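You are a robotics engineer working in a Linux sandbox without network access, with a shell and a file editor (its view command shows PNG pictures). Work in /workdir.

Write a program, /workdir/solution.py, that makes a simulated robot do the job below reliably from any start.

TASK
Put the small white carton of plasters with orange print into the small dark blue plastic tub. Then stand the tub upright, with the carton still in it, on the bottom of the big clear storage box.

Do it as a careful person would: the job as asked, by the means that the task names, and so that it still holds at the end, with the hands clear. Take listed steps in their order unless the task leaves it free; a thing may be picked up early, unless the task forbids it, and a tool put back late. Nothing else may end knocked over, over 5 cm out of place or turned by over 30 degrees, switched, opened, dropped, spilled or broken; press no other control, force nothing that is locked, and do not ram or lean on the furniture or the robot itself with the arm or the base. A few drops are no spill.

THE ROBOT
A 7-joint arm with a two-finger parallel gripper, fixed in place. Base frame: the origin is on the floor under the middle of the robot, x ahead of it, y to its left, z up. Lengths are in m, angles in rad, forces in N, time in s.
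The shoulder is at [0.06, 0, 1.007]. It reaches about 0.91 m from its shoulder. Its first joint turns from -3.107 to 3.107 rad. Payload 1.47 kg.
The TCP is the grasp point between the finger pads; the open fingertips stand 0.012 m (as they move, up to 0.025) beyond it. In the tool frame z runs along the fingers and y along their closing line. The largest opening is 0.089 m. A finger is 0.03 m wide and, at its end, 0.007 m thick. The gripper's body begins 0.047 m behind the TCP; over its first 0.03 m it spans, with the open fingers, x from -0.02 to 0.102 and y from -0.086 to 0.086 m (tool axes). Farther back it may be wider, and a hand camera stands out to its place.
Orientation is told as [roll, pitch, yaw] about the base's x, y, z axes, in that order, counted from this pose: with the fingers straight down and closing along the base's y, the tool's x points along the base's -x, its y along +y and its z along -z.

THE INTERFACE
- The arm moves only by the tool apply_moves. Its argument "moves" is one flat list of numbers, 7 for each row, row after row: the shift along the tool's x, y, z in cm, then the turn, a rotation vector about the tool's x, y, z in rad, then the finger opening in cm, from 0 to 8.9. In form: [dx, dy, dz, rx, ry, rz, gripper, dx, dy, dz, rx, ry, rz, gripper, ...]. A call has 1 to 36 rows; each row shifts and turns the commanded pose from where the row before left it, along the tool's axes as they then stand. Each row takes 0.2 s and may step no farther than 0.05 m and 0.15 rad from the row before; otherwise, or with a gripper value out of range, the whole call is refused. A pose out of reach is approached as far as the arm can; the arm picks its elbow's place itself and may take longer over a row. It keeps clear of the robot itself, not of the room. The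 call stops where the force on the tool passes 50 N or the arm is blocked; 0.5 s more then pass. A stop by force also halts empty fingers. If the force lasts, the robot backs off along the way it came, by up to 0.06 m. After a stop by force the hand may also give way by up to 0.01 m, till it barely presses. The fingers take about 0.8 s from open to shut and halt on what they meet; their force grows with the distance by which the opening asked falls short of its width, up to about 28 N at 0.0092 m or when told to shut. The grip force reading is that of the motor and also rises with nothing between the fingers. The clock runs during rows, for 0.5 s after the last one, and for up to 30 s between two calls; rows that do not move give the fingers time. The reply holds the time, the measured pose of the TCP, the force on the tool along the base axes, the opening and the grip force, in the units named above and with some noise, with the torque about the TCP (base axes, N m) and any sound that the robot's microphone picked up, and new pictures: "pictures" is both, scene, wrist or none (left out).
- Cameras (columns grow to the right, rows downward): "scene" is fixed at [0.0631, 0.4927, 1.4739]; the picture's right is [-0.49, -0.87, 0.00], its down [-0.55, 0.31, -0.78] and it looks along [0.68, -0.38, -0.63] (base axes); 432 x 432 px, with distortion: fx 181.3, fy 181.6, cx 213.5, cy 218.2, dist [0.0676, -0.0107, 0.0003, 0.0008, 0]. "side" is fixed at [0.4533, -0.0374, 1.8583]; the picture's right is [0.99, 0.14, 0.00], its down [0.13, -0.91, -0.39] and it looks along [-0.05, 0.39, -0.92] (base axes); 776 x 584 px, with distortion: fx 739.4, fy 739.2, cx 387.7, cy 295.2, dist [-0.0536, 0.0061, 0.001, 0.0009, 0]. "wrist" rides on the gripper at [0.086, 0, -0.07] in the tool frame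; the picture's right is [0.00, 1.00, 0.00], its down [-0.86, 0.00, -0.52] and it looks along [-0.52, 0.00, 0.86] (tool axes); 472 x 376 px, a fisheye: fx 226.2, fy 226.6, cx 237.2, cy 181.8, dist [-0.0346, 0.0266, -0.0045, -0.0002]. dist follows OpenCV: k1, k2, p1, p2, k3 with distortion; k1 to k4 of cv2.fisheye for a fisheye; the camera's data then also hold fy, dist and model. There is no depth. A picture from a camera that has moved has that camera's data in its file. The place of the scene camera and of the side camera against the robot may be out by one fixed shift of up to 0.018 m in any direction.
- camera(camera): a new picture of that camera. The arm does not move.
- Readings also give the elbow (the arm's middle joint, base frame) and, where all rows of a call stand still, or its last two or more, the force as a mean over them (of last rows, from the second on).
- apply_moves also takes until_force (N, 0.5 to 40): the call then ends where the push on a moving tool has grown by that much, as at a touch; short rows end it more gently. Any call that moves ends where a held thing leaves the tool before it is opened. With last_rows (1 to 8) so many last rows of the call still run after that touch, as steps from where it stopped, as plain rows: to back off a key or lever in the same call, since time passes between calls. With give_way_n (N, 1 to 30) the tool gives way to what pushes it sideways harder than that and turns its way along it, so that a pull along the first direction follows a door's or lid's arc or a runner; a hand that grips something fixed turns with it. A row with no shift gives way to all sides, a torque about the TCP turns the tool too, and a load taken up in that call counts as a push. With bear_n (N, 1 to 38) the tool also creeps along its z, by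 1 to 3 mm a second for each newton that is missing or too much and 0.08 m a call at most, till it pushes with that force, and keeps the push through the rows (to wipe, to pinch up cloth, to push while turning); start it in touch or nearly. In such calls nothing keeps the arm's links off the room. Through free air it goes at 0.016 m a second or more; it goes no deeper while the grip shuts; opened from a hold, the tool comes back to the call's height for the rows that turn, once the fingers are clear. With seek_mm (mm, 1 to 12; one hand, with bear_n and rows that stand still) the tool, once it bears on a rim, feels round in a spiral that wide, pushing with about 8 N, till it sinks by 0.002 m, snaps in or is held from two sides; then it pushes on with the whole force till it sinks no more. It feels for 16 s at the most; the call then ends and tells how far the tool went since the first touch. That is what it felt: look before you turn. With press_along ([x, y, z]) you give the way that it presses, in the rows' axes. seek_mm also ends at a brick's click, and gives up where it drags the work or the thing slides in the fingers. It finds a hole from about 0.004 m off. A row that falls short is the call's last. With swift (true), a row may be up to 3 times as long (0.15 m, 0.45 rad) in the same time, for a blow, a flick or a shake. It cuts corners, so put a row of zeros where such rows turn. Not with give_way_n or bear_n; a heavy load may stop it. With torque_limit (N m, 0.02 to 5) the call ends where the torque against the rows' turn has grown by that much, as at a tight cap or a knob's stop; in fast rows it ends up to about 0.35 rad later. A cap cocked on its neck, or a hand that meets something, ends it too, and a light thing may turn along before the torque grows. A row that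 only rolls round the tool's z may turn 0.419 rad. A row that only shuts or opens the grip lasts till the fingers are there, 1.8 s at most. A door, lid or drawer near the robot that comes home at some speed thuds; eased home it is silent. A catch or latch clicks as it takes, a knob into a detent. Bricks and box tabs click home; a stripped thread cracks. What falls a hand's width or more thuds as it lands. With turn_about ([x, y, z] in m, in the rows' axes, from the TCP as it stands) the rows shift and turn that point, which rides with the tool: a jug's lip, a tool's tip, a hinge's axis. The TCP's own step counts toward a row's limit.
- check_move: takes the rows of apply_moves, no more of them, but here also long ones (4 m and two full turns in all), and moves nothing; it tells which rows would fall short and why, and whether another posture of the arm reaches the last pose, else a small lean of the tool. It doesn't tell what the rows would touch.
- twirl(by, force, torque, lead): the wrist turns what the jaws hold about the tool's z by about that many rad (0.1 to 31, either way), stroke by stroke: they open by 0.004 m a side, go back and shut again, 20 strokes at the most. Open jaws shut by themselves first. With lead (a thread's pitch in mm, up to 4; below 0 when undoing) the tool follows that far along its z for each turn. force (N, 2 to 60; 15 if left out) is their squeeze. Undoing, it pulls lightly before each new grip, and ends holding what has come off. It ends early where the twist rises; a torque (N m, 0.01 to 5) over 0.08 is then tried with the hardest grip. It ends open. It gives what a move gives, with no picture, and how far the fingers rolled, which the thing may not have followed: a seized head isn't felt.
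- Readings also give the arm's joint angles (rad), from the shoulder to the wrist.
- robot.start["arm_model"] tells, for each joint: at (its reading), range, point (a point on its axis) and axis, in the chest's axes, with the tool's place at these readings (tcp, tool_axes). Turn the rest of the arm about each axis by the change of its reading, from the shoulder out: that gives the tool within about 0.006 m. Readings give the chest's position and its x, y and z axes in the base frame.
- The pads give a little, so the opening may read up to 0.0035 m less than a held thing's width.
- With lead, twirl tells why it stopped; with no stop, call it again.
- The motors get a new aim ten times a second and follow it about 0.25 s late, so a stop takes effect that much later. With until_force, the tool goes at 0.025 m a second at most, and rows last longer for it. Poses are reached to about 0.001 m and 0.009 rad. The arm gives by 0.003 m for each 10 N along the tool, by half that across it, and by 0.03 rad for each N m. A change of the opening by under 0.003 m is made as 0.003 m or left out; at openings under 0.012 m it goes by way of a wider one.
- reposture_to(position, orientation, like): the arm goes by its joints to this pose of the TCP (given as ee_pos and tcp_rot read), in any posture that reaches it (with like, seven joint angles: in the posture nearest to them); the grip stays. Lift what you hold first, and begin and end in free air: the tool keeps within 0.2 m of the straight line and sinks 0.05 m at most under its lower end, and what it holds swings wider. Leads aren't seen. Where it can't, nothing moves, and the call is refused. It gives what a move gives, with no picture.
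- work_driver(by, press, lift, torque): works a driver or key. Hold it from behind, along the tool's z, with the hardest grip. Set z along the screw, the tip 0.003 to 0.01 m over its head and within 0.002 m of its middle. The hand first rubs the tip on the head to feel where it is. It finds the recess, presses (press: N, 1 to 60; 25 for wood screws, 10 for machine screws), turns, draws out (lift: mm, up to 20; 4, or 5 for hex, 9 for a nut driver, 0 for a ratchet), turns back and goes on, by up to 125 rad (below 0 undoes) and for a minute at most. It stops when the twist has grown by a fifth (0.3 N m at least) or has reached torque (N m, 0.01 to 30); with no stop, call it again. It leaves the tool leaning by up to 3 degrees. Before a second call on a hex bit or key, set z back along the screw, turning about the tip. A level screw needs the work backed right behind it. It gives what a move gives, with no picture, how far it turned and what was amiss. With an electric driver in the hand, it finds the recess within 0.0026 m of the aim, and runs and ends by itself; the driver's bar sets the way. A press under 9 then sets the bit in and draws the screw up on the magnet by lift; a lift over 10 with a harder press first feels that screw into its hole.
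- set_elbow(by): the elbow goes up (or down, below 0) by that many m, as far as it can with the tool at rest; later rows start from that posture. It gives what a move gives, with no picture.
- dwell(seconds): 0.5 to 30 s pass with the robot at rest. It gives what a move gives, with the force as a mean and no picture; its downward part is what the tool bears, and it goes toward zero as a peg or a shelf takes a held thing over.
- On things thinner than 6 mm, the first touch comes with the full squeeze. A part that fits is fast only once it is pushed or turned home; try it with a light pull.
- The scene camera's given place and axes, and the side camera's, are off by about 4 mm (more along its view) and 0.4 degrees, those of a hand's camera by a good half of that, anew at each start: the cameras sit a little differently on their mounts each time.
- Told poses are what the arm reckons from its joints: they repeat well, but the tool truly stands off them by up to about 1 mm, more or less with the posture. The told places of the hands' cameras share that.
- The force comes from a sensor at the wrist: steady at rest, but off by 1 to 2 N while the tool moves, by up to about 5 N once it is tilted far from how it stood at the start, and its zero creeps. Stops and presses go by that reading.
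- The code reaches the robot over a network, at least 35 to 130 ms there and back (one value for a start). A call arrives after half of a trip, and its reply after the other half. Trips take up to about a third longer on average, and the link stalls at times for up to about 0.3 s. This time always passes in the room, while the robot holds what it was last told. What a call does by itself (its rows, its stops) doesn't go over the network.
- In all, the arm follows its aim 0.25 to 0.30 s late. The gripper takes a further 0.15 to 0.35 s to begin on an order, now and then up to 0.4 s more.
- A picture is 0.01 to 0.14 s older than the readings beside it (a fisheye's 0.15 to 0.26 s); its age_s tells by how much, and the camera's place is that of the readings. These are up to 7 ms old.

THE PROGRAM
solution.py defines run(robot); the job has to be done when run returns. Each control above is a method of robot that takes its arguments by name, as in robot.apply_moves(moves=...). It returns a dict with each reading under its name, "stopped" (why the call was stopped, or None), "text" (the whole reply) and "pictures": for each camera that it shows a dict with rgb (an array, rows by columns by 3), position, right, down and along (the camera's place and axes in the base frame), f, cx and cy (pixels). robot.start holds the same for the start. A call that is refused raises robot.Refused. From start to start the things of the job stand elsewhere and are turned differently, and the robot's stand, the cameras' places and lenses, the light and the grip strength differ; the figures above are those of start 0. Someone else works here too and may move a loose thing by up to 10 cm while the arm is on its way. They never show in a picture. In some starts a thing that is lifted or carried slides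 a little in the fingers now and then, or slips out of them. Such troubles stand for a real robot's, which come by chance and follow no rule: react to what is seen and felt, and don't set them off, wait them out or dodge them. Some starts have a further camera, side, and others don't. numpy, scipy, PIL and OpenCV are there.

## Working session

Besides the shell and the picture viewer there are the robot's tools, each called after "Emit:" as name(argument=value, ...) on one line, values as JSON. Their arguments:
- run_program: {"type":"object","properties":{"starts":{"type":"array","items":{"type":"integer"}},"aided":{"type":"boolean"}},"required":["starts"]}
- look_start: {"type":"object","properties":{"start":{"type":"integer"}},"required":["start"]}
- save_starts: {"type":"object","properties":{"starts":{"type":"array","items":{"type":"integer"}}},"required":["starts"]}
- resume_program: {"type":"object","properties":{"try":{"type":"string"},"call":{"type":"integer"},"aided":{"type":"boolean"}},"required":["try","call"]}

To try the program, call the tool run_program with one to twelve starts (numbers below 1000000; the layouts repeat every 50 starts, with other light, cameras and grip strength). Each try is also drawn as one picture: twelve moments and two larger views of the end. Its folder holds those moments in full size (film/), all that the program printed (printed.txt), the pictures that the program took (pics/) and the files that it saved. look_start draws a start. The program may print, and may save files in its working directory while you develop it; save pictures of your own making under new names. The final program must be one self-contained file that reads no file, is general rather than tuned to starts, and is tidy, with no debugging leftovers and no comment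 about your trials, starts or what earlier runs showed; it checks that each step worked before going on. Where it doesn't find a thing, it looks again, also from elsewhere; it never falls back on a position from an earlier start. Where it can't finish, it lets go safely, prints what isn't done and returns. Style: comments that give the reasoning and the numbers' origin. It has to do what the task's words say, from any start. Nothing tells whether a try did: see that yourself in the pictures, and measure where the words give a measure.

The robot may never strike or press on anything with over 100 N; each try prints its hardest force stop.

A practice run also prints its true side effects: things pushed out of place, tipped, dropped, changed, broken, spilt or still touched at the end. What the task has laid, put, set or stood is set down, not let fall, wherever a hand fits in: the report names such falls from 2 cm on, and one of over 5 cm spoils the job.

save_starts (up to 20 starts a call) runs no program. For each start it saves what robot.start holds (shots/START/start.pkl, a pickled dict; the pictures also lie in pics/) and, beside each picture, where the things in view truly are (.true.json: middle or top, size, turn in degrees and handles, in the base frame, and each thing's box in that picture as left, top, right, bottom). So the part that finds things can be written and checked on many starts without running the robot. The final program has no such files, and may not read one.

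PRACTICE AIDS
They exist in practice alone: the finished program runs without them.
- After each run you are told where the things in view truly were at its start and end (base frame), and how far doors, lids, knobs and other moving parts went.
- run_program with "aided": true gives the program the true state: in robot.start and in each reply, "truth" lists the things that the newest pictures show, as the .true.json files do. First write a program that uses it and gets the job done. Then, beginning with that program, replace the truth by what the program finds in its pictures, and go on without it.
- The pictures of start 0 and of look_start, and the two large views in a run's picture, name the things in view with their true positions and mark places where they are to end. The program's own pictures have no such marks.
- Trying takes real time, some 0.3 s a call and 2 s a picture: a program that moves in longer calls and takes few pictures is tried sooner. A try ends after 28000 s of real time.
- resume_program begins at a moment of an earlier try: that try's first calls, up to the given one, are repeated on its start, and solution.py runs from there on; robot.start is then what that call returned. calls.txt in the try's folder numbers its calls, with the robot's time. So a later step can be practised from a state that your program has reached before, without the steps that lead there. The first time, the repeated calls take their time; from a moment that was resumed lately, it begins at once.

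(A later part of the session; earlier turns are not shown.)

```bash
cd /workdir && cat build.sh && wc -l src/*.py && cat src/a_head.py src/b_see.py
```

```text
#!/bin/bash
cd /workdir; cat src/a_head.py src/b_see.py src/c_arm.py src/d_plan.py src/e_job.py > sol.py
if [ -n "$1" ]; then cat sol.py $1 > solution.py; else cp sol.py solution.py; fi
  192 src/a_head.py
  295 src/b_see.py
  112 src/c_arm.py
  162 src/d_plan.py
  211 src/e_job.py
  972 total
"""Put the carton of plasters into the blue tub, then stand the tub in the clear storage box.

The wrist camera finds the three things by fitting their shapes to its pictures. The tub stands
under the box's overhanging rim, so every grasp and path is chosen by the room that a model of
the hand has there. The job goes in rounds: look, see which step is still open, do that step. A
thing that has slipped or was moved is thus simply found and taken again in the next round.

Lengths are in m, angles in rad, forces in N. A pose is a 4 x 4 matrix in the base frame.
"""
from collections import namedtuple
from itertools import groupby, product

import cv2
import numpy as np
from scipy.spatial.transform import Rotation

# Half length, half width, corner radius and height of a level outline, measured on the things.
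Outline = namedtuple("Outline", "a b r z")
TUB_FOOT = Outline(0.099, 0.054, 0.015, 0.0)
TUB_RIM = Outline(0.105, 0.062, 0.017, 0.09)
BOX_FOOT = Outline(0.188, 0.135, 0.035, 0.0)
BOX_FLOOR = Outline(0.177, 0.124, 0.025, 0.003)
BOX_MOUTH = Outline(0.211, 0.164, 0.045, 0.241)
BOX_RIM = Outline(0.225, 0.177, 0.055, 0.241)
CARTON = np.array([0.036, 0.013, 0.0525])   # half width, half thickness, half length
WALL = 0.003                                # of the tub and the box, floors included
TABLE = 0.76                                # height of the table top

WIDE_OPEN = 0.089
CEILING = TABLE + 0.45      # from here a hanging tub is well over the box and its lid
ROOMY = 0.025   # room wanted on the way, for cut corners and the camera's error
SAG = 0.04      # by how much lower a load may slide or tip and still be between the pads
TIGHT = 0.005   # least room allowed: the wrist camera is off by up to 3 mm, the arm by 1 mm
UP = np.array([0.0, 0.0, 1.0])


class Setback(Exception):
    """A step did not go as planned; the next round looks again."""


# ---------------------------------------------------------------------------------- geometry

def frame(place=(0, 0, 0), roll=0.0, pitch=0.0, yaw=0.0):
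    pose = np.eye(4)
    pose[:3, :3] = Rotation.from_euler("xyz", [roll, pitch, yaw]).as_matrix()
    pose[:3, 3] = place
    return pose


def tool(place, roll=0.0, pitch=0.0, yaw=0.0):
    """The hand's pose for angles counted, as the robot does, from fingers straight down."""
    return frame(place, roll, pitch, yaw) @ frame(pitch=np.pi)


def shifted(pose, by):
    pose = pose.copy()
    pose[:3, 3] += by
    return pose


def backed(pose, by):
    return shifted(pose, -by * pose[:3, 2])


def placed(pose, points):
    """Points of a frame in the base frame; pose may be a stack of poses."""
    return points @ np.swapaxes(pose[..., :3, :3], -1, -2) + pose[..., None, :3, 3]


def local(pose, points):
    return (points - pose[:3, 3]) @ pose[:3, :3]


def step_between(a, b):
    """Shift and rotation vector from pose a to pose b, in a's axes."""
    return local(a, b[:3, 3]), Rotation.from_matrix(a[:3, :3].T @ b[:3, :3]).as_rotvec()


def apart(a, b, lever=0.2):
    """How far two poses differ, a turn counting as its arc at the end of the lever."""
    shift, turn = step_between(a, b)
    return max(np.linalg.norm(shift), lever * np.linalg.norm(turn))


def blend(a, b, share):
    shift, turn = step_between(a, b)
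    part = frame(share * shift)
    part[:3, :3] = Rotation.from_rotvec(share * turn).as_matrix()
    return a @ part


def line(a, b):
    """Poses from a to b, close enough that no wall fits between two of them."""
    return [blend(a, b, share) for share in np.linspace(0, 1, int(apart(a, b) / 0.015) + 2)]


def lean(pose):
    """Angle between the fingers and straight down."""
    return np.arccos(np.clip(-pose[2, 2], -1, 1))


def beyond(points, outline):
    """Level distance of points from an outline, negative inside it."""
    over = np.abs(points[..., :2]) - [outline.a - outline.r, outline.b - outline.r]
    outside = np.linalg.norm(np.maximum(over, 0), axis=-1)
    return outside + np.minimum(over.max(axis=-1), 0) - outline.r


def ring(outline, count):
    """Points round an outline, counter-clockwise, and its outward normals there."""
    corner = np.array([outline.a, outline.b]) - outline.r
    angle = np.linspace(0, 2 * np.pi, 720, endpoint=False) + np.pi / 720
    normal = np.c_[np.cos(angle), np.sin(angle)]
    dense = np.sign(normal) * corner + outline.r * normal
    dense = np.vstack([dense, dense[:1]])
    run = np.r_[0, np.cumsum(np.linalg.norm(np.diff(dense, axis=0), axis=1))]
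    at = np.linspace(0, run[-1], count, endpoint=False)
    angle = np.interp(at, run[:-1], angle)
    points = np.c_[np.interp(at, run, dense[:, 0]), np.interp(at, run, dense[:, 1]),
                   np.full(count, outline.z)]
    return points, np.c_[np.cos(angle), np.sin(angle), np.zeros(count)]


def wall(low, high, count, levels):
    return np.linspace(ring(low, count)[0], ring(high, count)[0], levels).reshape(-1, 3)


def block(low, high):
    """Points, about 1 cm apart, that fill a cuboid."""
    ticks = [np.linspace(lo, hi, int((hi - lo) / 0.01) + 2) for lo, hi in zip(low, high)]
    return np.array(list(product(*ticks)))


def inner(outline):
    return outline._replace(a=outline.a - WALL, b=outline.b - WALL)


# The things as obstacles. The box's rim is a band 23 mm high; its open latches stand out from it.
SURFACE = {
    "carton": block(-CARTON, CARTON),
    "tub": wall(inner(TUB_FOOT), inner(TUB_RIM), 70, 10),
    "box": np.vstack([wall(BOX_FOOT, BOX_MOUTH, 130, 24),
                      wall(BOX_RIM._replace(z=0.222), BOX_RIM._replace(z=0.245), 170, 3),
                      block((-0.27, -0.07, 0.19), (-0.23, 0.07, 0.235)),
                      block((0.23, -0.07, 0.19), (0.27, 0.07, 0.235))]),
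}
# The things as loads: lowest and highest corner of a cuboid round each.
BULK = {
    "carton": np.array([[-CARTON, CARTON]]),
    "tub": np.array([[(-TUB_RIM.a, -TUB_RIM.b, 0), (TUB_RIM.a, TUB_RIM.b, TUB_RIM.z)]]),
}


def hand(opening):
    """The hand as cuboids in the tool frame, measured on pictures of it.

    Each finger hangs on a 55 mm link, so its tip advances as it shuts, and the link's knuckle
    swings with it.
    """
    pad = opening / 2
    swing = np.arcsin((pad - 0.009) / 0.055)
    tip = 0.055 * np.cos(swing) - 0.03
    knuckle_y = 0.035 + 0.054 * np.sin(swing + 0.515)
    knuckle_z = 0.054 * np.cos(swing + 0.515) - 0.085
    finger = np.array([[(-0.015, pad, tip - 0.015), (0.015, pad + 0.008, tip)],
                       [(-0.015, pad, tip - 0.04), (0.015, pad + 0.012, tip - 0.015)],
                       [(-0.015, pad, tip - 0.055), (0.015, pad + 0.022, tip - 0.04)],
                       [(-0.02, pad, -0.07), (0.02, pad + 0.036, tip - 0.055)],
                       [(-0.02, pad, -0.095), (0.02, knuckle_y, knuckle_z)]])
    rest = [[(-0.038, -0.049, -0.15), (0.038, 0.049, -0.047)],      # body
            [(-0.065, -0.018, -0.117), (-0.038, 0.018, -0.08)],     # socket on its back
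            [(-0.04, -0.055, -0.22), (0.04, 0.04, -0.15)],          # flange with its plug
            [(-0.06, -0.06, -0.33), (0.06, 0.06, -0.22)],           # wrist
            [(0.04, -0.02, -0.125), (0.115, 0.02, -0.06)]]          # camera
    return np.vstack([finger, np.sort(finger * (1, -1, 1), axis=1), rest])


def gap(pose, cuboids, cloud):
    """Distance from cuboids that ride on a pose to the nearest point, counted up to 4 cm."""
    points = local(pose, cloud)
    low, high = cuboids[:, 0], cuboids[:, 1]
    near = ((points > low.min(axis=0) - 0.04) & (points < high.max(axis=0) + 0.04)).all(axis=1)
    over = np.maximum(low - points[near, None], points[near, None] - high)
    outside = np.linalg.norm(np.maximum(over, 0), axis=-1)
    return (outside + np.minimum(over.max(axis=-1), 0)).min(initial=0.04)


def height(pose, cuboids):
    """Height of the cuboids' lowest corner over the table."""
    return (cuboids * pose[2, :3]).min(axis=1).sum(axis=1).min() + pose[2, 3] - TABLE


# ------------------------------------------------------------------------------------- seeing

PROFILE = {"tub": (TUB_FOOT, TUB_RIM, TUB_RIM), "box": (BOX_FOOT, BOX_MOUTH, BOX_RIM)}


class View:
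    """A picture of the wrist camera, prepared for fitting shapes to it."""

    BINS = 16   # of edge directions

    def __init__(self, picture, riders):
        """riders: (pose, cuboids) of the hand and its load, which hide part of the scene."""
        self.picture = picture
        self.eye = np.asarray(picture["position"], float)
        self.axes = np.array([picture["right"], picture["down"], picture["along"]], float)
        rgb = cv2.GaussianBlur(picture["rgb"].astype(np.float32), (0, 0), 1.0)
        self.valid = self._unhidden(rgb.shape[:2], riders)
        # The brightest things about are white, so they give the exposure and the colour cast.
        rgb /= np.percentile(rgb[self.valid], 98, axis=0).astype(np.float32) + 1
        self.to_edge = self._edge_distances(rgb)
        red, _, blue = np.moveaxis(rgb, 2, 0)
        self.pale = np.clip((np.minimum(red, blue + 0.1) - 0.25) / 0.2, 0, 1)
        self.dark = np.clip((0.4 - red) / 0.15, 0, 1) * np.clip((blue - red + 0.08) / 0.05, 0, 1)

    def _unhidden(self, shape, riders):
        """The pixels inside the lens's round field whose rays pass all the cuboids."""
        p = self.picture
        u, v = np.meshgrid((np.arange(shape[1]) - p["cx"]) / p["f"],
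                           (np.arange(shape[0]) - p["cy"]) / p["fy"])
        angle = np.hypot(u, v)     # to within the lens's 2 % of distortion
        rays = np.dstack([u * np.sinc(angle / np.pi), v * np.sinc(angle / np.pi), np.cos(angle)])
        valid = angle < 1.03
        for pose, cuboids in riders:
            along = np.moveaxis(rays @ self.axes @ pose[:3, :3], 2, 0) + 1e-9
            for corners in cuboids - local(pose, self.eye):
                low, high = corners[:, :, None, None] / along
                enter, leave = np.minimum(low, high).max(axis=0), np.maximum(low, high).min(axis=0)
                valid &= (enter > leave) | (enter < 0)
        return cv2.erode(valid.astype(np.uint8), np.ones((5, 5)), borderValue=0) > 0

    def _edge_distances(self, rgb):
        """For each direction of rising brightness, every pixel's distance to such an edge.

        Edges count from a slope of about 1 % of white per pixel: over the pictures' grain, and
        under that of the box's ribs seen through its wall.
        """
        dx, dy = (cv2.Sobel(rgb, -1, *order) / 8 for order in ((1, 0), (0, 1)))
        strongest = np.hypot(dx, dy).argmax(axis=2)[..., None]
        dx, dy = (np.take_along_axis(d, strongest, 2)[..., 0] for d in (dx, dy))
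        edges = cv2.Canny((dx * 1e4).astype(np.int16), (dy * 1e4).astype(np.int16), 90, 150,
                          L2gradient=True) > 0
        direction = np.arctan2(dy, dx)
        return np.array([cv2.distanceTransform(
            (~edges | (np.cos(direction - angle) < np.cos(0.4))).astype(np.uint8), cv2.DIST_L2, 5)
            for angle in np.arange(self.BINS) * 2 * np.pi / self.BINS])

    def pixels(self, points):
        p = self.picture
        seen = (points - self.eye) @ self.axes.T
        aside = np.hypot(seen[..., 0], seen[..., 1]) + 1e-9
        angle = np.arctan2(aside, seen[..., 2])
        radius = angle * np.polyval([*p["dist"][::-1], 1], angle ** 2)
        return seen[..., :2] * (radius / aside)[..., None] * (p["f"], p["fy"]) + (p["cx"], p["cy"])

    def _index(self, pixels):
        """Rows and columns; what is outside the picture lands on its border, which is invalid."""
        at = np.clip(np.rint(pixels), 0, np.array(self.valid.shape[::-1]) - 1).astype(int)
        return at[..., 1], at[..., 0]

    def shade(self, layer, points):
        """A layer's values at the points, and which of them are in view."""
        at = self._index(self.pixels(points))
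        return layer[at], self.valid[at]

    def edge(self, poses, points, strokes, blur, either_way=False):
        """How well, from 0 to 1, an edge of the picture runs along the stroke at each point,
        brighter to its right; blur is the miss in pixels that halves this. Also which points are
        in view."""
        a, b = (self.pixels(placed(poses, points + end * strokes)) for end in (-0.003, 0.003))
        at = self._index((a + b) / 2)
        heading = np.arctan2(b[..., 1] - a[..., 1], b[..., 0] - a[..., 0])
        rising = np.rint(heading / (2 * np.pi) * self.BINS).astype(int) + self.BINS // 4
        miss = self.to_edge[(rising % self.BINS, *at)]
        if either_way:
            miss = np.minimum(miss, self.to_edge[((rising + self.BINS // 2) % self.BINS, *at)])
        return 1 / (1 + (miss / blur) ** 2), self.valid[at]

    def eye_in(self, poses):
        return np.einsum("ni,nij->nj", self.eye - poses[:, :3, 3], poses[:, :3, :3])


def tally(values, counts):
    """For each pose: the sum of the values that count, their number, and the number of all."""
    return np.array([(values * counts).sum(axis=1), counts.sum(axis=1),
                     np.full(len(values), values.shape[1])])


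def behind_wall(container, points, eye):
    """Which points the container's wall hides from the eye, all given in its own frame."""
    foot, mouth, rim = PROFILE[container]
    z = points[..., 2:]
    share = z[..., 0] / rim.z
    inside = (1 - share) * beyond(points, foot) + share * beyond(points, mouth) < 0
    at_rim = points + (eye - points) * (rim.z - z) / (eye[..., 2:] - z)
    return (share < 1) & np.where(inside, beyond(at_rim, mouth) > 0, beyond(at_rim, rim) < 0)


def in_sight(view, points, things, containers):
    """Which points none of these containers hides. The box's wall is too milky to see through."""
    seen = np.ones(points.shape[:-1], bool)
    for name in things.keys() & containers:
        seen &= ~behind_wall(name, local(things[name], points), local(things[name], view.eye))
    return seen


def silhouette(view, poses, foot, rim, count):
    """Points round a tapering container as the view sees it, and a counter-clockwise stroke at
    each: the foot's outline where the wall faces the camera, else the rim's."""
    (low, normal), (high, _) = ring(foot, count), ring(rim, count)
    strokes = np.cross(UP, normal)
    facing = ((view.eye_in(poses)[:, None] - high) * np.cross(strokes, high - low)).sum(axis=2) > 0
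    return np.where(facing[..., None], low, high), strokes


def tub_cues(view, poses, blur, detail, things):
    """The tub is darker than all round it, and dark and bluish just inside its rim. Where its
    wall faces the camera, the rim is a second edge, dark on dark."""
    outline, around = silhouette(view, poses, TUB_FOOT, TUB_RIM, 16 * detail)
    rim = ring(TUB_RIM, 16 * detail)[0]
    match, in_view = np.concatenate([view.edge(poses, outline, around, blur),
                                     view.edge(poses, rim, around, blur, either_way=True)], axis=2)
    points = np.hstack([placed(poses, outline), placed(poses, rim)])
    in_view *= in_sight(view, points, things, {"box"})
    in_view[:, len(rim):] *= outline[..., 2] == 0
    inside = placed(poses, rim[::2] * (0.92, 0.86, 1))
    dark, seen = view.shade(view.dark, inside)
    return tally(match, in_view), tally(dark, seen & in_sight(view, inside, things, {"box"}))


def box_cues(view, poses, blur, detail, things):
    """The clear box shows by its outline, by the darker areas inside its rim and its floor's
    edge, and by six bright ribs, 12 mm wide and 51 mm apart, across its floor.

    The ribs alone would fit as well one rib further on, so the ends are a cue of their own.
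    """
    def on_floor(points, strokes):
        match, in_view = view.edge(poses, points, strokes, blur)
        in_view &= view.shade(view.dark, placed(poses, points))[0] < 0.5    # else under the tub
        return match, in_view & ~behind_wall("box", points, view.eye_in(poses)[:, None])

    outline, around = silhouette(view, poses, BOX_FOOT, BOX_RIM, 12 * detail)
    mouth, floor = (ring(edge, 12 * detail)[0] for edge in (BOX_MOUTH, BOX_FLOOR))
    match, in_view = np.concatenate([view.edge(poses, outline, around, blur, either_way=True),
                                     view.edge(poses, mouth, around, blur),
                                     on_floor(floor, around)], axis=2)
    at_end = np.tile(around[:, 1] ** 2, 3)
    middle, side, y = np.array(list(product(0.0514 * np.arange(-2.5, 3), (-1, 1),
                                            np.linspace(-0.099, 0.099, 2 * detail + 1)[1::2]))).T
    ribs = on_floor(np.c_[middle + 0.006 * side, y, np.full(len(y), 0.001)],
                    np.outer(side, (0, -1, 0)))
    return tally(match, in_view * at_end), tally(match, in_view * (1 - at_end)), tally(*ribs)


def carton_cues(view, poses, blur, detail, things):
    """The carton shows the edges of the faces turned to the camera, and its top is pale."""
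    sides = np.array(list(product((-1, 1), repeat=2)))
    marks, strokes = [], []
    for axis, count in enumerate(np.ceil(CARTON / 0.04 * detail).astype(int)):
        for at, side in product(np.linspace(-1, 1, 2 * count + 1)[1::2], sides):
            marks.append(np.insert(side.astype(float), axis, at))
            strokes.append(np.eye(3)[axis])
    marks, strokes = np.array(marks), np.array(strokes)
    points = marks * (CARTON - 0.0013)      # its edges are rounded
    eye = view.eye_in(poses)[:, None]
    # An edge between two faces in view is white on white and often faint, so it counts less.
    faces = ((np.abs(marks) == 1) & (eye * marks > CARTON)).sum(axis=2)
    shown = np.array([0, 1, 0.4])[faces]
    shown *= in_sight(view, placed(poses, points), things, {"tub", "box"})
    match, in_view = view.edge(poses, points, strokes, blur, either_way=True)
    upward = poses[:, 2, :3]
    top = (np.abs(upward) == np.abs(upward).max(axis=1, keepdims=True))[:, None]
    spots = np.array([(0.7, 0.6, 0.7), (-0.7, 0.6, 0.3), (0.3, -0.6, -0.7), (-0.7, -0.6, -0.7),
                      (0.7, -0.6, -0.3), (-0.3, 0.6, 0.7), (0, 0, 0)])
    face = placed(poses, np.where(top, np.sign(upward)[:, None], spots) * CARTON)
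    pale, seen = view.shade(view.pale, face)
    return (tally(match, in_view * shown),
            tally(pale, seen & in_sight(view, face, things, {"tub", "box"})))


def resting(roll=0.0, pitch=0.0, raised=0.0):
    """The carton, turned so, with its lowest corner that far over the table."""
    pose = frame(roll=roll, pitch=pitch)
    return shifted(pose, (TABLE + raised + np.abs(pose[2, :3]) @ CARTON) * UP)


# rests: how the thing may lie, likeliest first. grid: steps in place and turn from which a fit
# still pulls in. The rest are scores: fair is a little over what clutter gets by chance, sure is
# what only the thing itself gets, and close is the same bar as fair for a single close view.
Shape = namedtuple("Shape", "cues rests grid fair sure close")
SHAPES = {
    "box": Shape(box_cues, [frame(TABLE * UP)], (0.012, 0.1), 0.4, 0.58, 0.33),
    "tub": Shape(tub_cues, [frame(TABLE * UP)], (0.015, 0.15), 0.62, 0.68, 0.63),
    "carton": Shape(carton_cues,
                    [resting(), resting(np.pi / 2, raised=0.004), resting(pitch=np.pi / 2),
                     resting(np.pi / 2, raised=0.025), resting(0.5), resting(-0.5), resting(1.05),
                     resting(-1.05)], (0.01, 0.2), 0.7, 0.77, 0.62),
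}


def score(name, views, poses, things, blur=1.5, detail=4):
    """How well each pose explains the views, from 0 to 1: the geometric mean of its cues.

    A tenth of one view's marks are added as misses, so that a pose mostly out of sight cannot
    score well.
    """
    tallies = sum(np.array(SHAPES[name].cues(view, poses, blur, detail, things)) for view in views)
    hits, counts, marks = np.moveaxis(tallies, 1, 0)
    return np.prod(hits / (counts + 0.1 * marks / len(views)), axis=0) ** (1 / len(hits))


def nudged(pose, changes):
    """The pose changed by each row: a shift, and a rotation vector about its own origin."""
    poses = np.tile(pose, (len(changes), 1, 1))
    poses[:, :3, 3] += changes[:, :3]
    poses[:, :3, :3] = Rotation.from_rotvec(changes[:, 3:]).as_matrix() @ pose[:3, :3]
    return poses


# How far a fit reaches out, as shifts and turns: a good half of a grid step, and for a thing that
# may be propped up on the masks also in height and tilt.
LEVEL = (0.008, 0.008, 0, 0, 0, 0.07)
TILTED = (0.004, 0.004, 0.006, 0.13, 0.13, 0.05)


def refine(name, views, pose, things, spread):
    """The best (score, pose) near a pose: draw changes, and close in on the best of them."""
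    draw = np.random.default_rng(0)
    mean, scatter = np.zeros(6), np.diag(np.square(spread))
    for blur in np.maximum(np.geomspace(4, 1, 12), 1.5):
        changes = draw.multivariate_normal(mean, scatter, 120)
        best = changes[np.argsort(score(name, views, nudged(pose, changes), things, blur))[-15:]]
        mean, scatter = best.mean(axis=0), 0.3 * scatter + 0.9 * np.cov(best.T)
    poses = nudged(pose, mean[None])
    return score(name, views, poses, things)[0], poses[0]


def candidates(name, views, rest, things):
    """The likeliest few distinct poses on a grid over the table before the camera.

    A thing seen before is sought within 0.2 m of its last place, twice as far as a nudge or a
    fall takes it. That keeps the masks and the packs' labels from passing for a lost carton.
    """
    step, turn = SHAPES[name].grid
    if name in things:
        middle, span = things[name][:2, 3], 0.2
    else:
        middle, span = np.mean([view.eye[:2] for view in views], axis=0) + (0.2, 0), 0.39
    ticks = np.arange(-span, span, step)
    changes = np.zeros((len(ticks) ** 2, 6))
    changes[:, :2] = middle + np.array(list(product(ticks, repeat=2)))
    poses = []
    for yaw in np.arange(0, np.pi, turn):
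        changes[:, 5] = yaw
        grid = nudged(rest, changes)
        poses.extend(grid[np.argsort(score(name, views, grid, things, 4, 1))[-100:]])
    poses, picked = np.array(poses), []
    for pose in poses[np.argsort(-score(name, views, poses, things, 3, 2))[:100]]:
        if len(picked) < 5 and all(apart(pose, other, 0.05) > 0.025 for other in picked):
            picked.append(pose)
    return picked


def credit(fit):
    """More freedom always fits a little better, so a tilt has to earn a tenth more."""
    merit, pose = fit
    return merit if np.abs(pose[2, :3]).max() > np.cos(0.01) else merit / 1.1


def locate(name, views, things):
    """The thing's pose as the views show it, or None.

    Where it last was is tried first. If it has left that pose it may lie any way, and a wrong
    way can fit fairly well, so then all are tried.
    """
    shape, fits = SHAPES[name], []
    for rest in [None] * (name in things) + shape.rests:
        for seed in [things[name]] if rest is None else candidates(name, views, rest, things):
            fits.append(refine(name, views, seed, things, LEVEL))
            if name != "box":
                fits.append(refine(name, views, fits[-1][1], things, TILTED))
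        merit, pose = max(fits, key=credit)
        if merit > shape.sure and (rest is None or name not in things):
            break
    return pose if merit > shape.fair else None
```

```bash
cd /workdir && cat src/c_arm.py src/d_plan.py
```

```text
# ------------------------------------------------------------------------------------ the arm

class Arm:
    def __init__(self, robot):
        self.robot = robot
        self.reading = robot.start
        self.opening = robot.start["width"]     # as last asked
        self.shoulder = np.add(robot.start["chest position"], robot.start["arm_model"]["point"][1])

    @property
    def pose(self):
        return tool(self.reading["ee_pos"], *self.reading["tcp_rot"])

    def holds(self):
        """Whether something keeps the fingers from shutting as far as they were asked to."""
        return self.reading["width"] > self.opening + 0.001

    def drawn_in(self, pose):
        """The pose, moved level toward the shoulder till it is 1 cm inside the arm's reach.

        By the arm's model, joint 6 lies 0.247 behind the TCP and 0.076 beside the tool's axis,
        and at most 0.649 from the shoulder.
        """
        inward = (self.shoulder - pose[:3, 3]) * (1, 1, 0)
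        for share in np.arange(0, 1, 0.004):
            x, y, z = local(backed(shifted(pose, share * inward), 0.247), self.shoulder)
            if np.hypot(np.hypot(x, y) - 0.076, z) < 0.639:
                break
        return shifted(pose, share * inward)

    def swing(self, a, b):
        """Poses from a to b, the other way round if the short way passes the end of joint 7.

        That end is where the camera lies right under the forearm, or 0.5 rad further with the
        elbow's help. The forearm comes from about 0.3 m over the shoulder.
        """
        way = line(a, b)
        x, y, _ = np.transpose([local(pose, self.shoulder + 0.3 * UP) for pose in way])
        if np.abs(np.diff((0.5 - np.arctan2(y, x)) % (2 * np.pi))).max() < np.pi:
            return way
        halfway = blend(a, b, 0.5) @ frame(yaw=np.pi)
        return line(a, halfway) + line(halfway, b)

    def _rows(self, poses):
        steps = [step_between(a, b) for a, b in zip(poses, poses[1:])]
        return [float(value) for shift, turn in steps
                for value in (*shift * 100, *turn, self.opening * 100)]

    def reaches(self, way):
        """Whether the arm can follow these poses from where it stands."""
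        keep = np.unique(np.linspace(0, len(way) - 1, 30).round().astype(int))
        reply = self.robot.check_move(moves=self._rows([self.pose] + [way[i] for i in keep]))
        return "fall short" not in reply["text"]

    def _follow(self, way, stride, **stops):
        """Follow the poses in rows no longer than stride; the first and last three are shorter,
        so that a standing carton isn't jolted. Returns why the call was stopped, if it was."""
        way = [self.pose] + list(way)
        run = np.cumsum([0] + [apart(a, b) + 1e-9 for a, b in zip(way, way[1:])])
        count = np.arange(1, int(run[-1] / stride) + 5)
        pace = np.minimum(np.minimum(count, count[::-1]), 4)
        marks = np.interp(np.cumsum(pace) / pace.sum() * run[-1], run, np.arange(len(way)))
        legs = np.minimum(marks.astype(int), len(way) - 2)
        rows = self._rows(way[:1] + [blend(way[i], way[i + 1], mark - i)
                                     for i, mark in zip(legs, marks)])
        for first in range(0, len(rows), 36 * 7):
            self.reading = self.robot.apply_moves(moves=rows[first:first + 36 * 7],
                                                  pictures="none", **stops)
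            if self.reading["stopped"]:
                break
        return self.reading["stopped"]

    def go(self, way, stride=0.022):
        self._check(self._follow(way, stride), way[-1])

    def feel(self, way, force, stride=0.005):
        """Follow the poses slowly. Returns whether a touch of that force ended the move."""
        stopped = self._follow(way, stride, until_force=force)
        touched = bool(stopped) and "as was asked" in stopped
        if not touched:
            self._check(stopped, way[-1])
        return touched

    def _check(self, stopped, aim):
        if stopped or apart(self.pose, aim) > 0.01:
            raise Setback(stopped or "the arm fell short of its aim")

    def grip(self, opening):
        self.opening = opening
        self.reading = self.robot.apply_moves(moves=[0, 0, 0, 0, 0, 0, opening * 100],
                                              pictures="none")

    def picture(self):
        """A picture from the wrist. It may be 0.26 s old, so the arm first comes to rest."""
        self.reading = self.robot.dwell(seconds=0.5)
        return self.robot.camera(camera="wrist")["pictures"]["wrist"]

    def unfold(self, place):
        """Go to a place high over the table in a posture with the elbow up and out of the way.

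        Joint 7 is at its end when the camera lies right under the forearm; an elbow swung a
        little to the left keeps it off that end all through the job.
        """
        rise = shifted(self.pose, max(place[2] - self.pose[2, 3], 0) * UP)
        self._follow([rise], 0.03)
        bearing = np.arctan2(place[1] - self.shoulder[1], place[0] - self.shoulder[0])
        like = [bearing + 0.3, -0.5, -0.3, 1.9, -0.1, 1.7, max(bearing - 3.0, -3.0)]
        self.reading = self.robot.reposture_to(position=[float(value) for value in place],
                                               orientation=[0, 0, 0],
                                               like=[float(value) for value in like])


# ----------------------------------------------------------------------------------- planning

class Space:
    """The room that the hand has among the things, empty or with a load."""

    def __init__(self, arm, things, opening, load=None):
        self.arm, self.hand, self.load = arm, hand(opening), load
        # A carried tub takes the carton along, so then only the box is in the way.
        carried = ("carton", load.name) if load else ()
        self.cloud = np.vstack([np.zeros((0, 3))] + [placed(things[name], SURFACE[name])
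                                                     for name in things if name not in carried])

    def room(self, pose):
        """The least gap to anything, counted up to ROOMY."""
        room = min(ROOMY, gap(pose, self.hand, self.cloud))
        if self.load:
            room = min(room, gap(pose @ self.load.in_hand, BULK[self.load.name], self.cloud))
        return room

    def free(self, pose):
        """Whether there is room all round, also over the masks, which lie up to 5 cm high."""
        if self.load:
            sagged, bulk = shifted(pose @ self.load.in_hand, -SAG * UP), BULK[self.load.name]
            if height(sagged, bulk) < 0.05 or gap(sagged, bulk, self.cloud) < 2 * TIGHT:
                return False
        return height(pose, self.hand) > 0.06 and self.room(pose) >= ROOMY

    def climb(self, pose):
        """One step up, and a little aside if that gives more room."""
        steps = [(x, y, 0.0125) for x, y in product((0, -0.005, 0.005), repeat=2)]
        return max((self.arm.drawn_in(shifted(pose, step)) for step in steps), key=self.room)

    def route(self, start, end):
        """Climb from both ends, dodging what overhangs, till the line between them is free.

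        Returns the way to above the end, and the way down from there.
        """
        up, down = [start], [end]
        while not all(map(self.free, across := self.arm.swing(up[-1], down[-1]))):
            lower = min(up, down, key=lambda side: side[-1][2, 3])
            if lower[-1][2, 3] > CEILING:
                raise Setback("there is no free way for the hand")
            lower.append(self.climb(lower[-1]))
        return up[:-1] + across, down[::-1]


# pose: the hand in the thing's frame. width: what it shuts on. opening: with which it comes.
# cost: how much room, in m, a better hold is worth.
Grasp = namedtuple("Grasp", "pose width opening cost")


def carton_grasps():
    """By either end, from any side, across its thickness or, if it lies flat, its width.

    With the TCP 22 mm in from the end the pads lie fully on it; a hold 16 mm shallower keeps the
    fingertips off the table.
    """
    axes = np.eye(3)
    for across, sign, end, shallow, angle in product((1, 0), (1, -1), (1, -1), (0, 0.016),
                                                     np.radians(np.arange(-60, 61, 15))):
        y = sign * axes[across]
        z = -end * np.cos(angle) * axes[2] + np.sin(angle) * axes[1 - across]
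        pose = frame(end * (CARTON[2] - 0.022) * axes[2] - shallow * z)
        pose[:3, :3] = np.c_[np.cross(y, z), y, z]
        width = 2 * CARTON[across]
        yield Grasp(pose, width, min(width + 0.024, WIDE_OPEN), 2 * shallow + 0.1 * width)


def tub_grasps():
    """By a wall, the fingers leaning with it, 25 mm down so that it can slide a good way.

    The nearer the hold is to the tub's middle, the less its weight twists it in the fingers.
    """
    taper = (TUB_RIM.b - TUB_FOOT.b) / TUB_RIM.z
    for side, along, flip, pitch in product(range(4), np.linspace(-0.06, 0.06, 13),
                                            (0, np.pi), (0, -0.25, 0.25)):
        length, out = (TUB_RIM.b, TUB_RIM.a) if side % 2 else (TUB_RIM.a, TUB_RIM.b)
        if abs(along) < length - TUB_RIM.r - 0.015:
            on_wall = frame((along, WALL / 2 + 0.025 * taper - out, TUB_RIM.z - 0.025), taper)
            pose = frame(yaw=side * np.pi / 2) @ on_wall @ tool((0, 0, 0), 0, pitch, flip)
            yield Grasp(pose, WALL, 0.035, 0.15 * (abs(along) + out))


def carton_spots(tub):
    """Where the carton can stand in the tub, in the tub's frame, each with a cost.

    Best is 4 cm from the middle, on the side away from the robot: that leaves the middle of the
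    wall free for the fingers, and the nearer half of it, which is easier to reach.
    """
    best = 0.04 * np.sign(tub[:2, 0] @ tub[:2, 3])
    for x, y, quarter, skew, flip in product((-0.075, -0.04, 0.04, 0.075),
                                             np.linspace(-0.016, 0.016, 5), range(4),
                                             (0, -0.15, 0.15, -0.3, 0.3), (0, np.pi)):
        spot = frame((x, y, WALL + CARTON[2]), flip, 0, quarter * np.pi / 2 + skew)
        if gap(spot, BULK["carton"], SURFACE["tub"]) > 0.012:
            yield spot, 0.15 * abs(x - best) + 0.05 * abs(y) + 0.004 * abs(skew)


def tub_spots(box):
    """Where the tub can stand in the box, lengthwise and at least 3 cm from its walls."""
    for x, y, yaw in product(np.linspace(-0.045, 0.045, 7), (0, -0.015, 0.015, -0.03, 0.03),
                             (0, np.pi)):
        spot = frame((x, y, WALL + 0.001), yaw=yaw)
        yield spot, 0.02 * np.linalg.norm((box @ spot)[:2, 3]) + 0.05 * abs(y)


def crowding(room):
    """The cost of little room. It climbs steeply below 12 mm, twice the error of a fit, so the
    tightest place counts most."""
    return 0.012 ** 2 / room


def awkwardness(pose):
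    """The cost of leaning and turning the hand. Past 50 degrees of lean it would meet the masks,
    and more than 1 rad to the left it gets only the long way round."""
    yaw = 1 - (1 - np.arctan2(-pose[0, 1], pose[1, 1])) % (2 * np.pi)
    return 0.006 * lean(pose) + 0.004 * abs(yaw) if lean(pose) < 0.88 else np.inf


# What each thing goes into, how it can be held and where it can be set down.
Step = namedtuple("Step", "into grasps spots")
STEPS = {"carton": Step("tub", carton_grasps, carton_spots),
         "tub": Step("box", tub_grasps, tub_spots)}
HOVER = 0.07    # how far before a grasp the hand stops to look: the fingertips are then clear
EASED = 0.012   # by how much more than a thing's width the fingers open to let go


def placings(arm, things, name, grasp, spots):
    """Where this grasp can set the thing down, as (cost, spot), cheapest first."""
    space = Space(arm, {other: things[other] for other in things.keys() - {name, "carton"}},
                  grasp.width + EASED)
    found = []
    for spot, cost in spots:
        pose = things[STEPS[name].into] @ spot @ grasp.pose
        cost += awkwardness(pose)
        if cost < np.inf and (room := space.room(pose)) > TIGHT:
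            found.append((cost + crowding(room), spot))
    return sorted(found, key=lambda option: option[0])


def plans(arm, things, name):
    """Pairs of a grasp and a spot that leave the hand room at both ends, the best first."""
    takings = []
    for grasp in STEPS[name].grasps():
        pose = things[name] @ grasp.pose
        cost = grasp.cost + awkwardness(pose)
        if cost == np.inf or height(pose, hand(grasp.width)) < 0.003:
            continue
        # The pads are always near the thing itself, so that gap only has to suffice.
        others = Space(arm, {other: things[other] for other in things.keys() - {name}},
                       grasp.opening)
        room = min(map(others.room, line(pose, backed(pose, HOVER))))
        own = gap(grasp.pose, others.hand, SURFACE[name])
        if min(room, own) > TIGHT:
            takings.append((cost + crowding(room) + crowding(min(own, 0.01)), grasp))
    spots = list(STEPS[name].spots(things[STEPS[name].into]))
    pairs = [(taking + placing, grasp, spot)
             for taking, grasp in sorted(takings, key=lambda option: option[0])[:8]
             for placing, spot in placings(arm, things, name, grasp, spots)[:3]]
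    return [pair[1:] for pair in sorted(pairs, key=lambda option: option[0])]
```

```bash
cd /workdir && cat src/e_job.py; cat dev6.py
```

```text
# ------------------------------------------------------------------------------------ the job

BUMP = 6.0      # well over the force reading's 2 N of wander plus the tub's 1.3 N of weight
FIRM = 9.0      # for setting down: twice what levels a tub that hangs askew in the fingers
PLAY = 0.01     # a thing seen no farther than this from where it was has not been moved
ROUNDS = 9      # two steps and the last look, with twice as many to spare

# Poses to look from, all well over the box and its lid. The first three show the near part of
# the table from its right, its middle and its left; the others are for what these don't show.
LOOKOUTS = [tool((0.36, 0.06, TABLE + 0.36), roll=0.3, pitch=0.1, yaw=-0.15),
            tool((0.36, 0.24, TABLE + 0.39), pitch=0.1),
            tool((0.45, 0.40, TABLE + 0.39), pitch=0.15),
            tool((0.55, 0.18, TABLE + 0.38), pitch=0.25),
            tool((0.48, -0.05, TABLE + 0.38), pitch=0.2)]

# in_hand: the thing's pose in the tool frame. origin: the hand's pose when it took the thing.
Load = namedtuple("Load", "name in_hand origin")


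class Job:
    def __init__(self, robot):
        self.arm = Arm(robot)
        self.things = {}    # the pose of each thing, as last seen or set down
        self.doubted = {}   # where a close look failed to show a thing
        self.load = None
        self.open_steps = list(STEPS)

    def move(self, way):
        """Briskly where the way is free; elsewhere slowly, ready to stop at a bump."""
        for free, part in groupby(way, self.space().free):
            if free:
                self.arm.go(list(part))
            elif self.arm.feel(list(part), BUMP):
                raise Setback("the hand bumped into something")

    def space(self):
        opening = max(self.arm.opening, self.arm.reading["width"])
        return Space(self.arm, self.things, opening, self.load)

    def go_above(self, goal):
        """Go to a free place above the goal, and return the way down from there."""
        there, down = self.space().route(self.arm.pose, goal)
        self.move(there[1:])
        return down

    def go_to(self, goal):
        self.move(self.go_above(goal)[1:])

    def look(self):
        riders = [(self.arm.pose, hand(self.arm.reading["width"]))]
        if self.load:
            riders.append((self.arm.pose @ self.load.in_hand, BULK[self.load.name]))
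        return View(self.arm.picture(), riders)

    def find(self, name, views):
        """Look for the thing in the views. Returns whether it was found."""
        pose = locate(name, views, self.things)
        if pose is not None:
            self.things[name] = pose
        return pose is not None

    def survey(self):
        """Find the things from three look-outs, or from more if need be."""
        names, views = list(SHAPES), []
        for lookout in LOOKOUTS:
            self.go_to(self.arm.drawn_in(lookout))
            if self.arm.opening < WIDE_OPEN:
                self.arm.grip(WIDE_OPEN)    # so the fingers hide least
            views.append(self.look())
            if len(views) >= 3:
                names = [name for name in names if not self.find(name, views)]
                if not names:
                    return
        raise Setback(f"the {names[0]} is not to be seen")

    def confirm(self, name):
        """See from close by that the thing is still there, and correct its pose.

        One close view can mislead, in the hand's shadow for instance. So if the survey after a
        doubt has found the thing in its old place, the survey counts.
        """
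        before = self.things[name]
        merit, pose = refine(name, [self.look()], before, self.things, LEVEL)
        if merit > SHAPES[name].close and apart(before, pose, 0.05) < PLAY:
            self.things[name] = pose
        elif name not in self.doubted or apart(before, self.doubted[name], 0.05) > PLAY:
            self.doubted[name] = before
            raise Setback(f"the {name} seems to have been moved")

    def choose(self, name):
        """The best grasp and spot for which the whole way has room and is in reach."""
        for grasp, spot in plans(self.arm, self.things, name):
            take = self.things[name] @ grasp.pose
            leave = self.things[STEPS[name].into] @ spot @ grasp.pose
            empty = Space(self.arm, self.things, grasp.opening)
            loaded = Space(self.arm, self.things, grasp.width,
                           Load(name, np.linalg.inv(grasp.pose), take))
            try:
                come = sum(empty.route(self.arm.pose, backed(take, HOVER)), [])
                carry = sum(loaded.route(take, leave), [])
            except Setback:
                continue
            # Where the thing lies now it may touch something, so the first steps are let off.
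            if min(map(loaded.room, carry[3:])) > TIGHT and self.arm.reaches(come + carry):
                return grasp, spot
        raise Setback(f"there is no room to take the {name}")

    def take(self, name):
        """Come up to the thing, see that it is still there, and shut the fingers on it."""
        grasp, spot = self.choose(name)
        self.arm.grip(grasp.opening)
        self.go_to(backed(self.things[name] @ grasp.pose, HOVER))
        self.confirm(name)
        pose = self.things[name] @ grasp.pose
        if self.arm.feel([backed(pose, HOVER - 0.01), pose], BUMP):
            raise Setback(f"the fingers struck the {name}")
        # 11 mm short of its width gives the full squeeze; the pads then give by up to 3.5 mm.
        self.arm.grip(max(grasp.width - 0.011, 0))
        if not self.arm.holds() or abs(self.arm.reading["width"] - grasp.width) > 0.005:
            self.arm.grip(grasp.opening)
            raise Setback(f"the fingers missed the {name}")
        self.load = Load(name, np.linalg.inv(grasp.pose), pose)
        return grasp, spot

    def bring(self, name, grasp, spot):
        """Carry the thing to above its spot and see that the container is still there.

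        Returns the way down.
        """
        into = STEPS[name].into
        before = self.things[into]
        down = self.go_above(before @ spot @ grasp.pose)
        self.confirm(into)
        return [self.things[into] @ np.linalg.inv(before) @ pose for pose in down]

    def set_down(self, down, slide=SAG):
        """Follow the way down until the load rests, and let go.

        The load may have slid or tipped in the fingers, so the last 5 cm go by touch. What stops
        it higher up than a slide can explain is not the floor.
        """
        end = down[-1]
        high = [pose for pose in down if pose[2, 3] > end[2, 3] + 0.05]
        last = down[len(high):] + [shifted(end, -0.015 * UP)]
        bumped = high and self.arm.feel(high, BUMP)
        if not bumped and not self.arm.feel(last, FIRM, stride=0.002):
            raise Setback(f"the {self.load.name} found no floor")
        if self.arm.pose[2, 3] > end[2, 3] + slide:
            raise Setback(f"the {self.load.name} met something on its way down")
        self.let_go(end)

    def let_go(self, at_rest):
        """Open the fingers, and note the load as standing under the hand. It may have slid or
        fallen, so its height is taken from at_rest, a pose of the hand with the load standing."""
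        pose = shifted(at_rest, (self.arm.pose - at_rest)[:3, 3] * (1, 1, 0)) @ self.load.in_hand
        things = self.things
        if self.load.name == "tub":
            things["carton"] = pose @ np.linalg.inv(things["tub"]) @ things["carton"]
        things[self.load.name], self.load = pose, None
        self.arm.grip(min(self.arm.reading["width"] + EASED, WIDE_OPEN))

    def put_back(self):
        """Empty the hand after a setback. By now the load may hang by its very edge."""
        if self.load and self.arm.holds():
            self.set_down(self.go_above(self.load.origin), slide=2 * SAG)
        elif self.load:
            self.let_go(self.load.origin)

    def is_in(self, name):
        """Whether the thing rests on the floor of its container; a tub has to stand upright."""
        pose, container = self.things[name], self.things[STEPS[name].into]
        foot = TUB_FOOT if name == "carton" else BOX_FOOT
        return (beyond(local(container, pose[:3, 3]), foot) < 0 and height(pose, BULK[name]) < 0.05
                and (name == "carton" or pose[2, 2] > np.cos(0.15)))

    def round(self):
        """Look, and do the first step that is open."""
        self.put_back()
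        self.survey()
        self.open_steps = [name for name in STEPS if not self.is_in(name)]
        for name in self.open_steps[:1]:
            self.set_down(self.bring(name, *self.take(name)))

    def withdraw(self):
        """Lower what is still in the hand onto whatever is under it, and get the hand clear."""
        if self.load:
            if self.arm.holds():
                self.arm.feel([shifted(self.arm.pose, (TABLE - self.arm.pose[2, 3]) * UP)], BUMP)
            self.let_go(self.load.origin)
        self.go_to(LOOKOUTS[1])


def run(robot):
    job = Job(robot)

    def attempt(action):
        try:
            action()
        except (Setback, robot.Refused) as setback:
            print(f"Setback: {setback}")

    attempt(lambda: job.arm.unfold(LOOKOUTS[1][:3, 3]))
    for _ in range(ROUNDS):
        attempt(job.round)
        if not job.open_steps:
            print("Done: the tub stands in the box with the carton in it.")
            return
    attempt(job.put_back)
    attempt(job.withdraw)
    for name in job.open_steps:
        print(f"Not done: the {name} was not seen in the {STEPS[name].into}.")


import pickle,traceback,time
LOG=open('log.txt','w')
def say(*a): print(*a,file=LOG,flush=True)
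def ang(T): return np.round(Rotation.from_matrix(T[:3,:3]@np.diag([-1,1,-1])).as_euler('xyz'),2)
class Spy:
    def __init__(s,r): s.r=r; s.start=r.start; s.Refused=r.Refused; s.T={}; s.pics=[]; s.tag=''; s.box=None
    def __getattr__(s,n):
        def f(**k):
            o=getattr(s.r,n)(**k)
            if n=='check_move': say('  check',o['text'][:150])
            elif n=='camera':
                s.T.update({t['name']:t for t in o.get('truth',[]) if t['name']!='face mask'})
                s.pics.append(dict(tag=s.tag,pic=o['pictures'][k['camera']],truth=dict(s.T),seen=[t['name'] for t in o.get('truth',[])],reading={a:b for a,b in s.last.items() if a not in('truth','pictures','text')}))
            else:
                s.last=o
                if n!='dwell': say('  ',n,len(k.get('moves',[]))//7,k.get('until_force',''),o['time_s'],o['ee_pos'],o['tcp_rot'],o['ft_force'],o['width'],'q7',o['joint angles'][6],(o['stopped'] or '')[:40],'REACH' if 'reach' in o['text'] else '')
            return o
        return f
    def true(s,name):
        t=s.T.get('small plastic tub'); c=s.T.get('box of plasters')
        if t is None: return None
        if s.box is None: s.box=frame((t['centre'][0]+.057,t['centre'][1]+.217,TABLE),yaw=np.radians(-1))
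        b=s.T.get('storage box')
        if name=='box': return frame((*b['centre'][:2],TABLE),yaw=np.radians(-1)) if b else s.box
        if name=='tub': return frame((*t['centre'][:2],t['foot_top_z'][0]),yaw=np.radians(t['yaw']))
        if c: return frame(c['centre'],roll=np.radians(c['tilt']),yaw=np.radians(c['yaw']))
def perr(name,P,T):
    if P is None or T is None: return 'none'
    syms=[frame(),frame(yaw=np.pi)]+([frame(roll=np.pi),frame(pitch=np.pi)] if name=='carton' else [])
    return '%4.0f %4.0f %4.0f %4.1f'%(*((P[:3,3]-T[:3,3])*1000),np.degrees(min(np.linalg.norm(step_between(P@s,T)[1]) for s in syms)))
USE_TRUTH=False; EXTRA=False; HOOK=None; DROP=None
_Job=Job
class Job(_Job):
    n=0; stage=''
    def look(s):
        r=s.arm.robot; s.k+=1; r.tag=s.stage+str(s.k-1); v=_Job.look(s)
        r.pics[-1].update(load=s.load and tuple(s.load),things=dict(s.things),hand=s.arm.pose); return v
    def survey(s):
        s.stage='s%d_'%s.n; s.n+=1; s.k=0; _Job.survey(s)
        if EXTRA and s.n==1:
            for l in LOOKOUTS[3:]: s.go_to(s.arm.drawn_in(l)); s.look()
    def confirm(s,name):
        global refine
        s.stage=('carry_' if s.load else 'near_')+name; s.k=0; old=refine
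        def spy(*a):
            f=old(*a); say('CONFIRM',s.stage,'%.2f'%f[0],perr(name,f[1],s.arm.robot.true(name)),'moved %.0f'%(1000*apart(a[2],f[1],0.05))); return f
        refine=spy
        try: _Job.confirm(s,name)
        finally: refine=old
    def find(s,name,views):
        T=s.arm.robot.true(name)
        if USE_TRUTH:
            if T is not None: s.things[name]=T
            return T is not None
        t=time.time(); ok=_Job.find(s,name,views)
        say('FIND',s.stage,name,len(views),ok,'%.2f'%(score(name,views,s.things[name][None],s.things)[0] if ok else 0),perr(name,s.things.get(name) if ok else None,T),'%.0fs'%(time.time()-t)); return ok
    def choose(s,name):
        if HOOK: HOOK(s,name)
        t=time.time(); g,spot=_Job.choose(s,name); say('CHOSE',name,g.width,np.round(g.pose[:3,3],3),ang(s.things[name]@g.pose),np.round(spot[:2,3],3),ang(s.things[STEPS[name].into]@spot@g.pose),'t %.1f'%(time.time()-t)); return g,spot
    def bring(s,name,grasp,spot):
        global DROP
        if DROP==name:
            DROP=None; h=np.random.default_rng(int(s.arm.robot.start['pictures']['wrist']['rgb'].sum())).uniform(0.06,0.16); z=s.arm.pose[2,3]
            there,_=s.space().route(s.arm.pose,s.things[STEPS[name].into]@spot@grasp.pose)
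            k=next((i for i,p in enumerate(there) if p[2,3]>z+h),len(there)-1)
            s.move(there[1:k+1]); s.arm.grip(grasp.width+0.01); raise Setback('dev drop from %.3f'%(s.arm.pose[2,3]-z))
        return _Job.bring(s,name,grasp,spot)
    def round(s):
        try: _Job.round(s)
        except Exception as e: say('SETBACK',repr(e)); raise
    def topple(s,sg):
        C=s.things['carton']; n=C[:3,1]*np.sign(C[1,1])*sg; yaw=np.arctan2(-n[0]*sg,n[1]*sg)
        s.arm.grip(0.0); a=tool(C[:3,3]+[0,0,0.062]-0.035*n,0,-0.45,yaw)
        s.go_to(a); s.arm.go([shifted(a,0.066*n)],0.008); s.arm.go([shifted(a,0.05*n+[-0.02,-0.01,0.03])]); s.arm.grip(0.03)
_run=run
def run(robot):
    r=Spy(robot)
    try: _run(r); say('END',r.T)
    except Exception: say(traceback.format_exc()); print(traceback.format_exc()[-300:])
    finally: pickle.dump(r.pics,open('pics.pkl','wb'))
```

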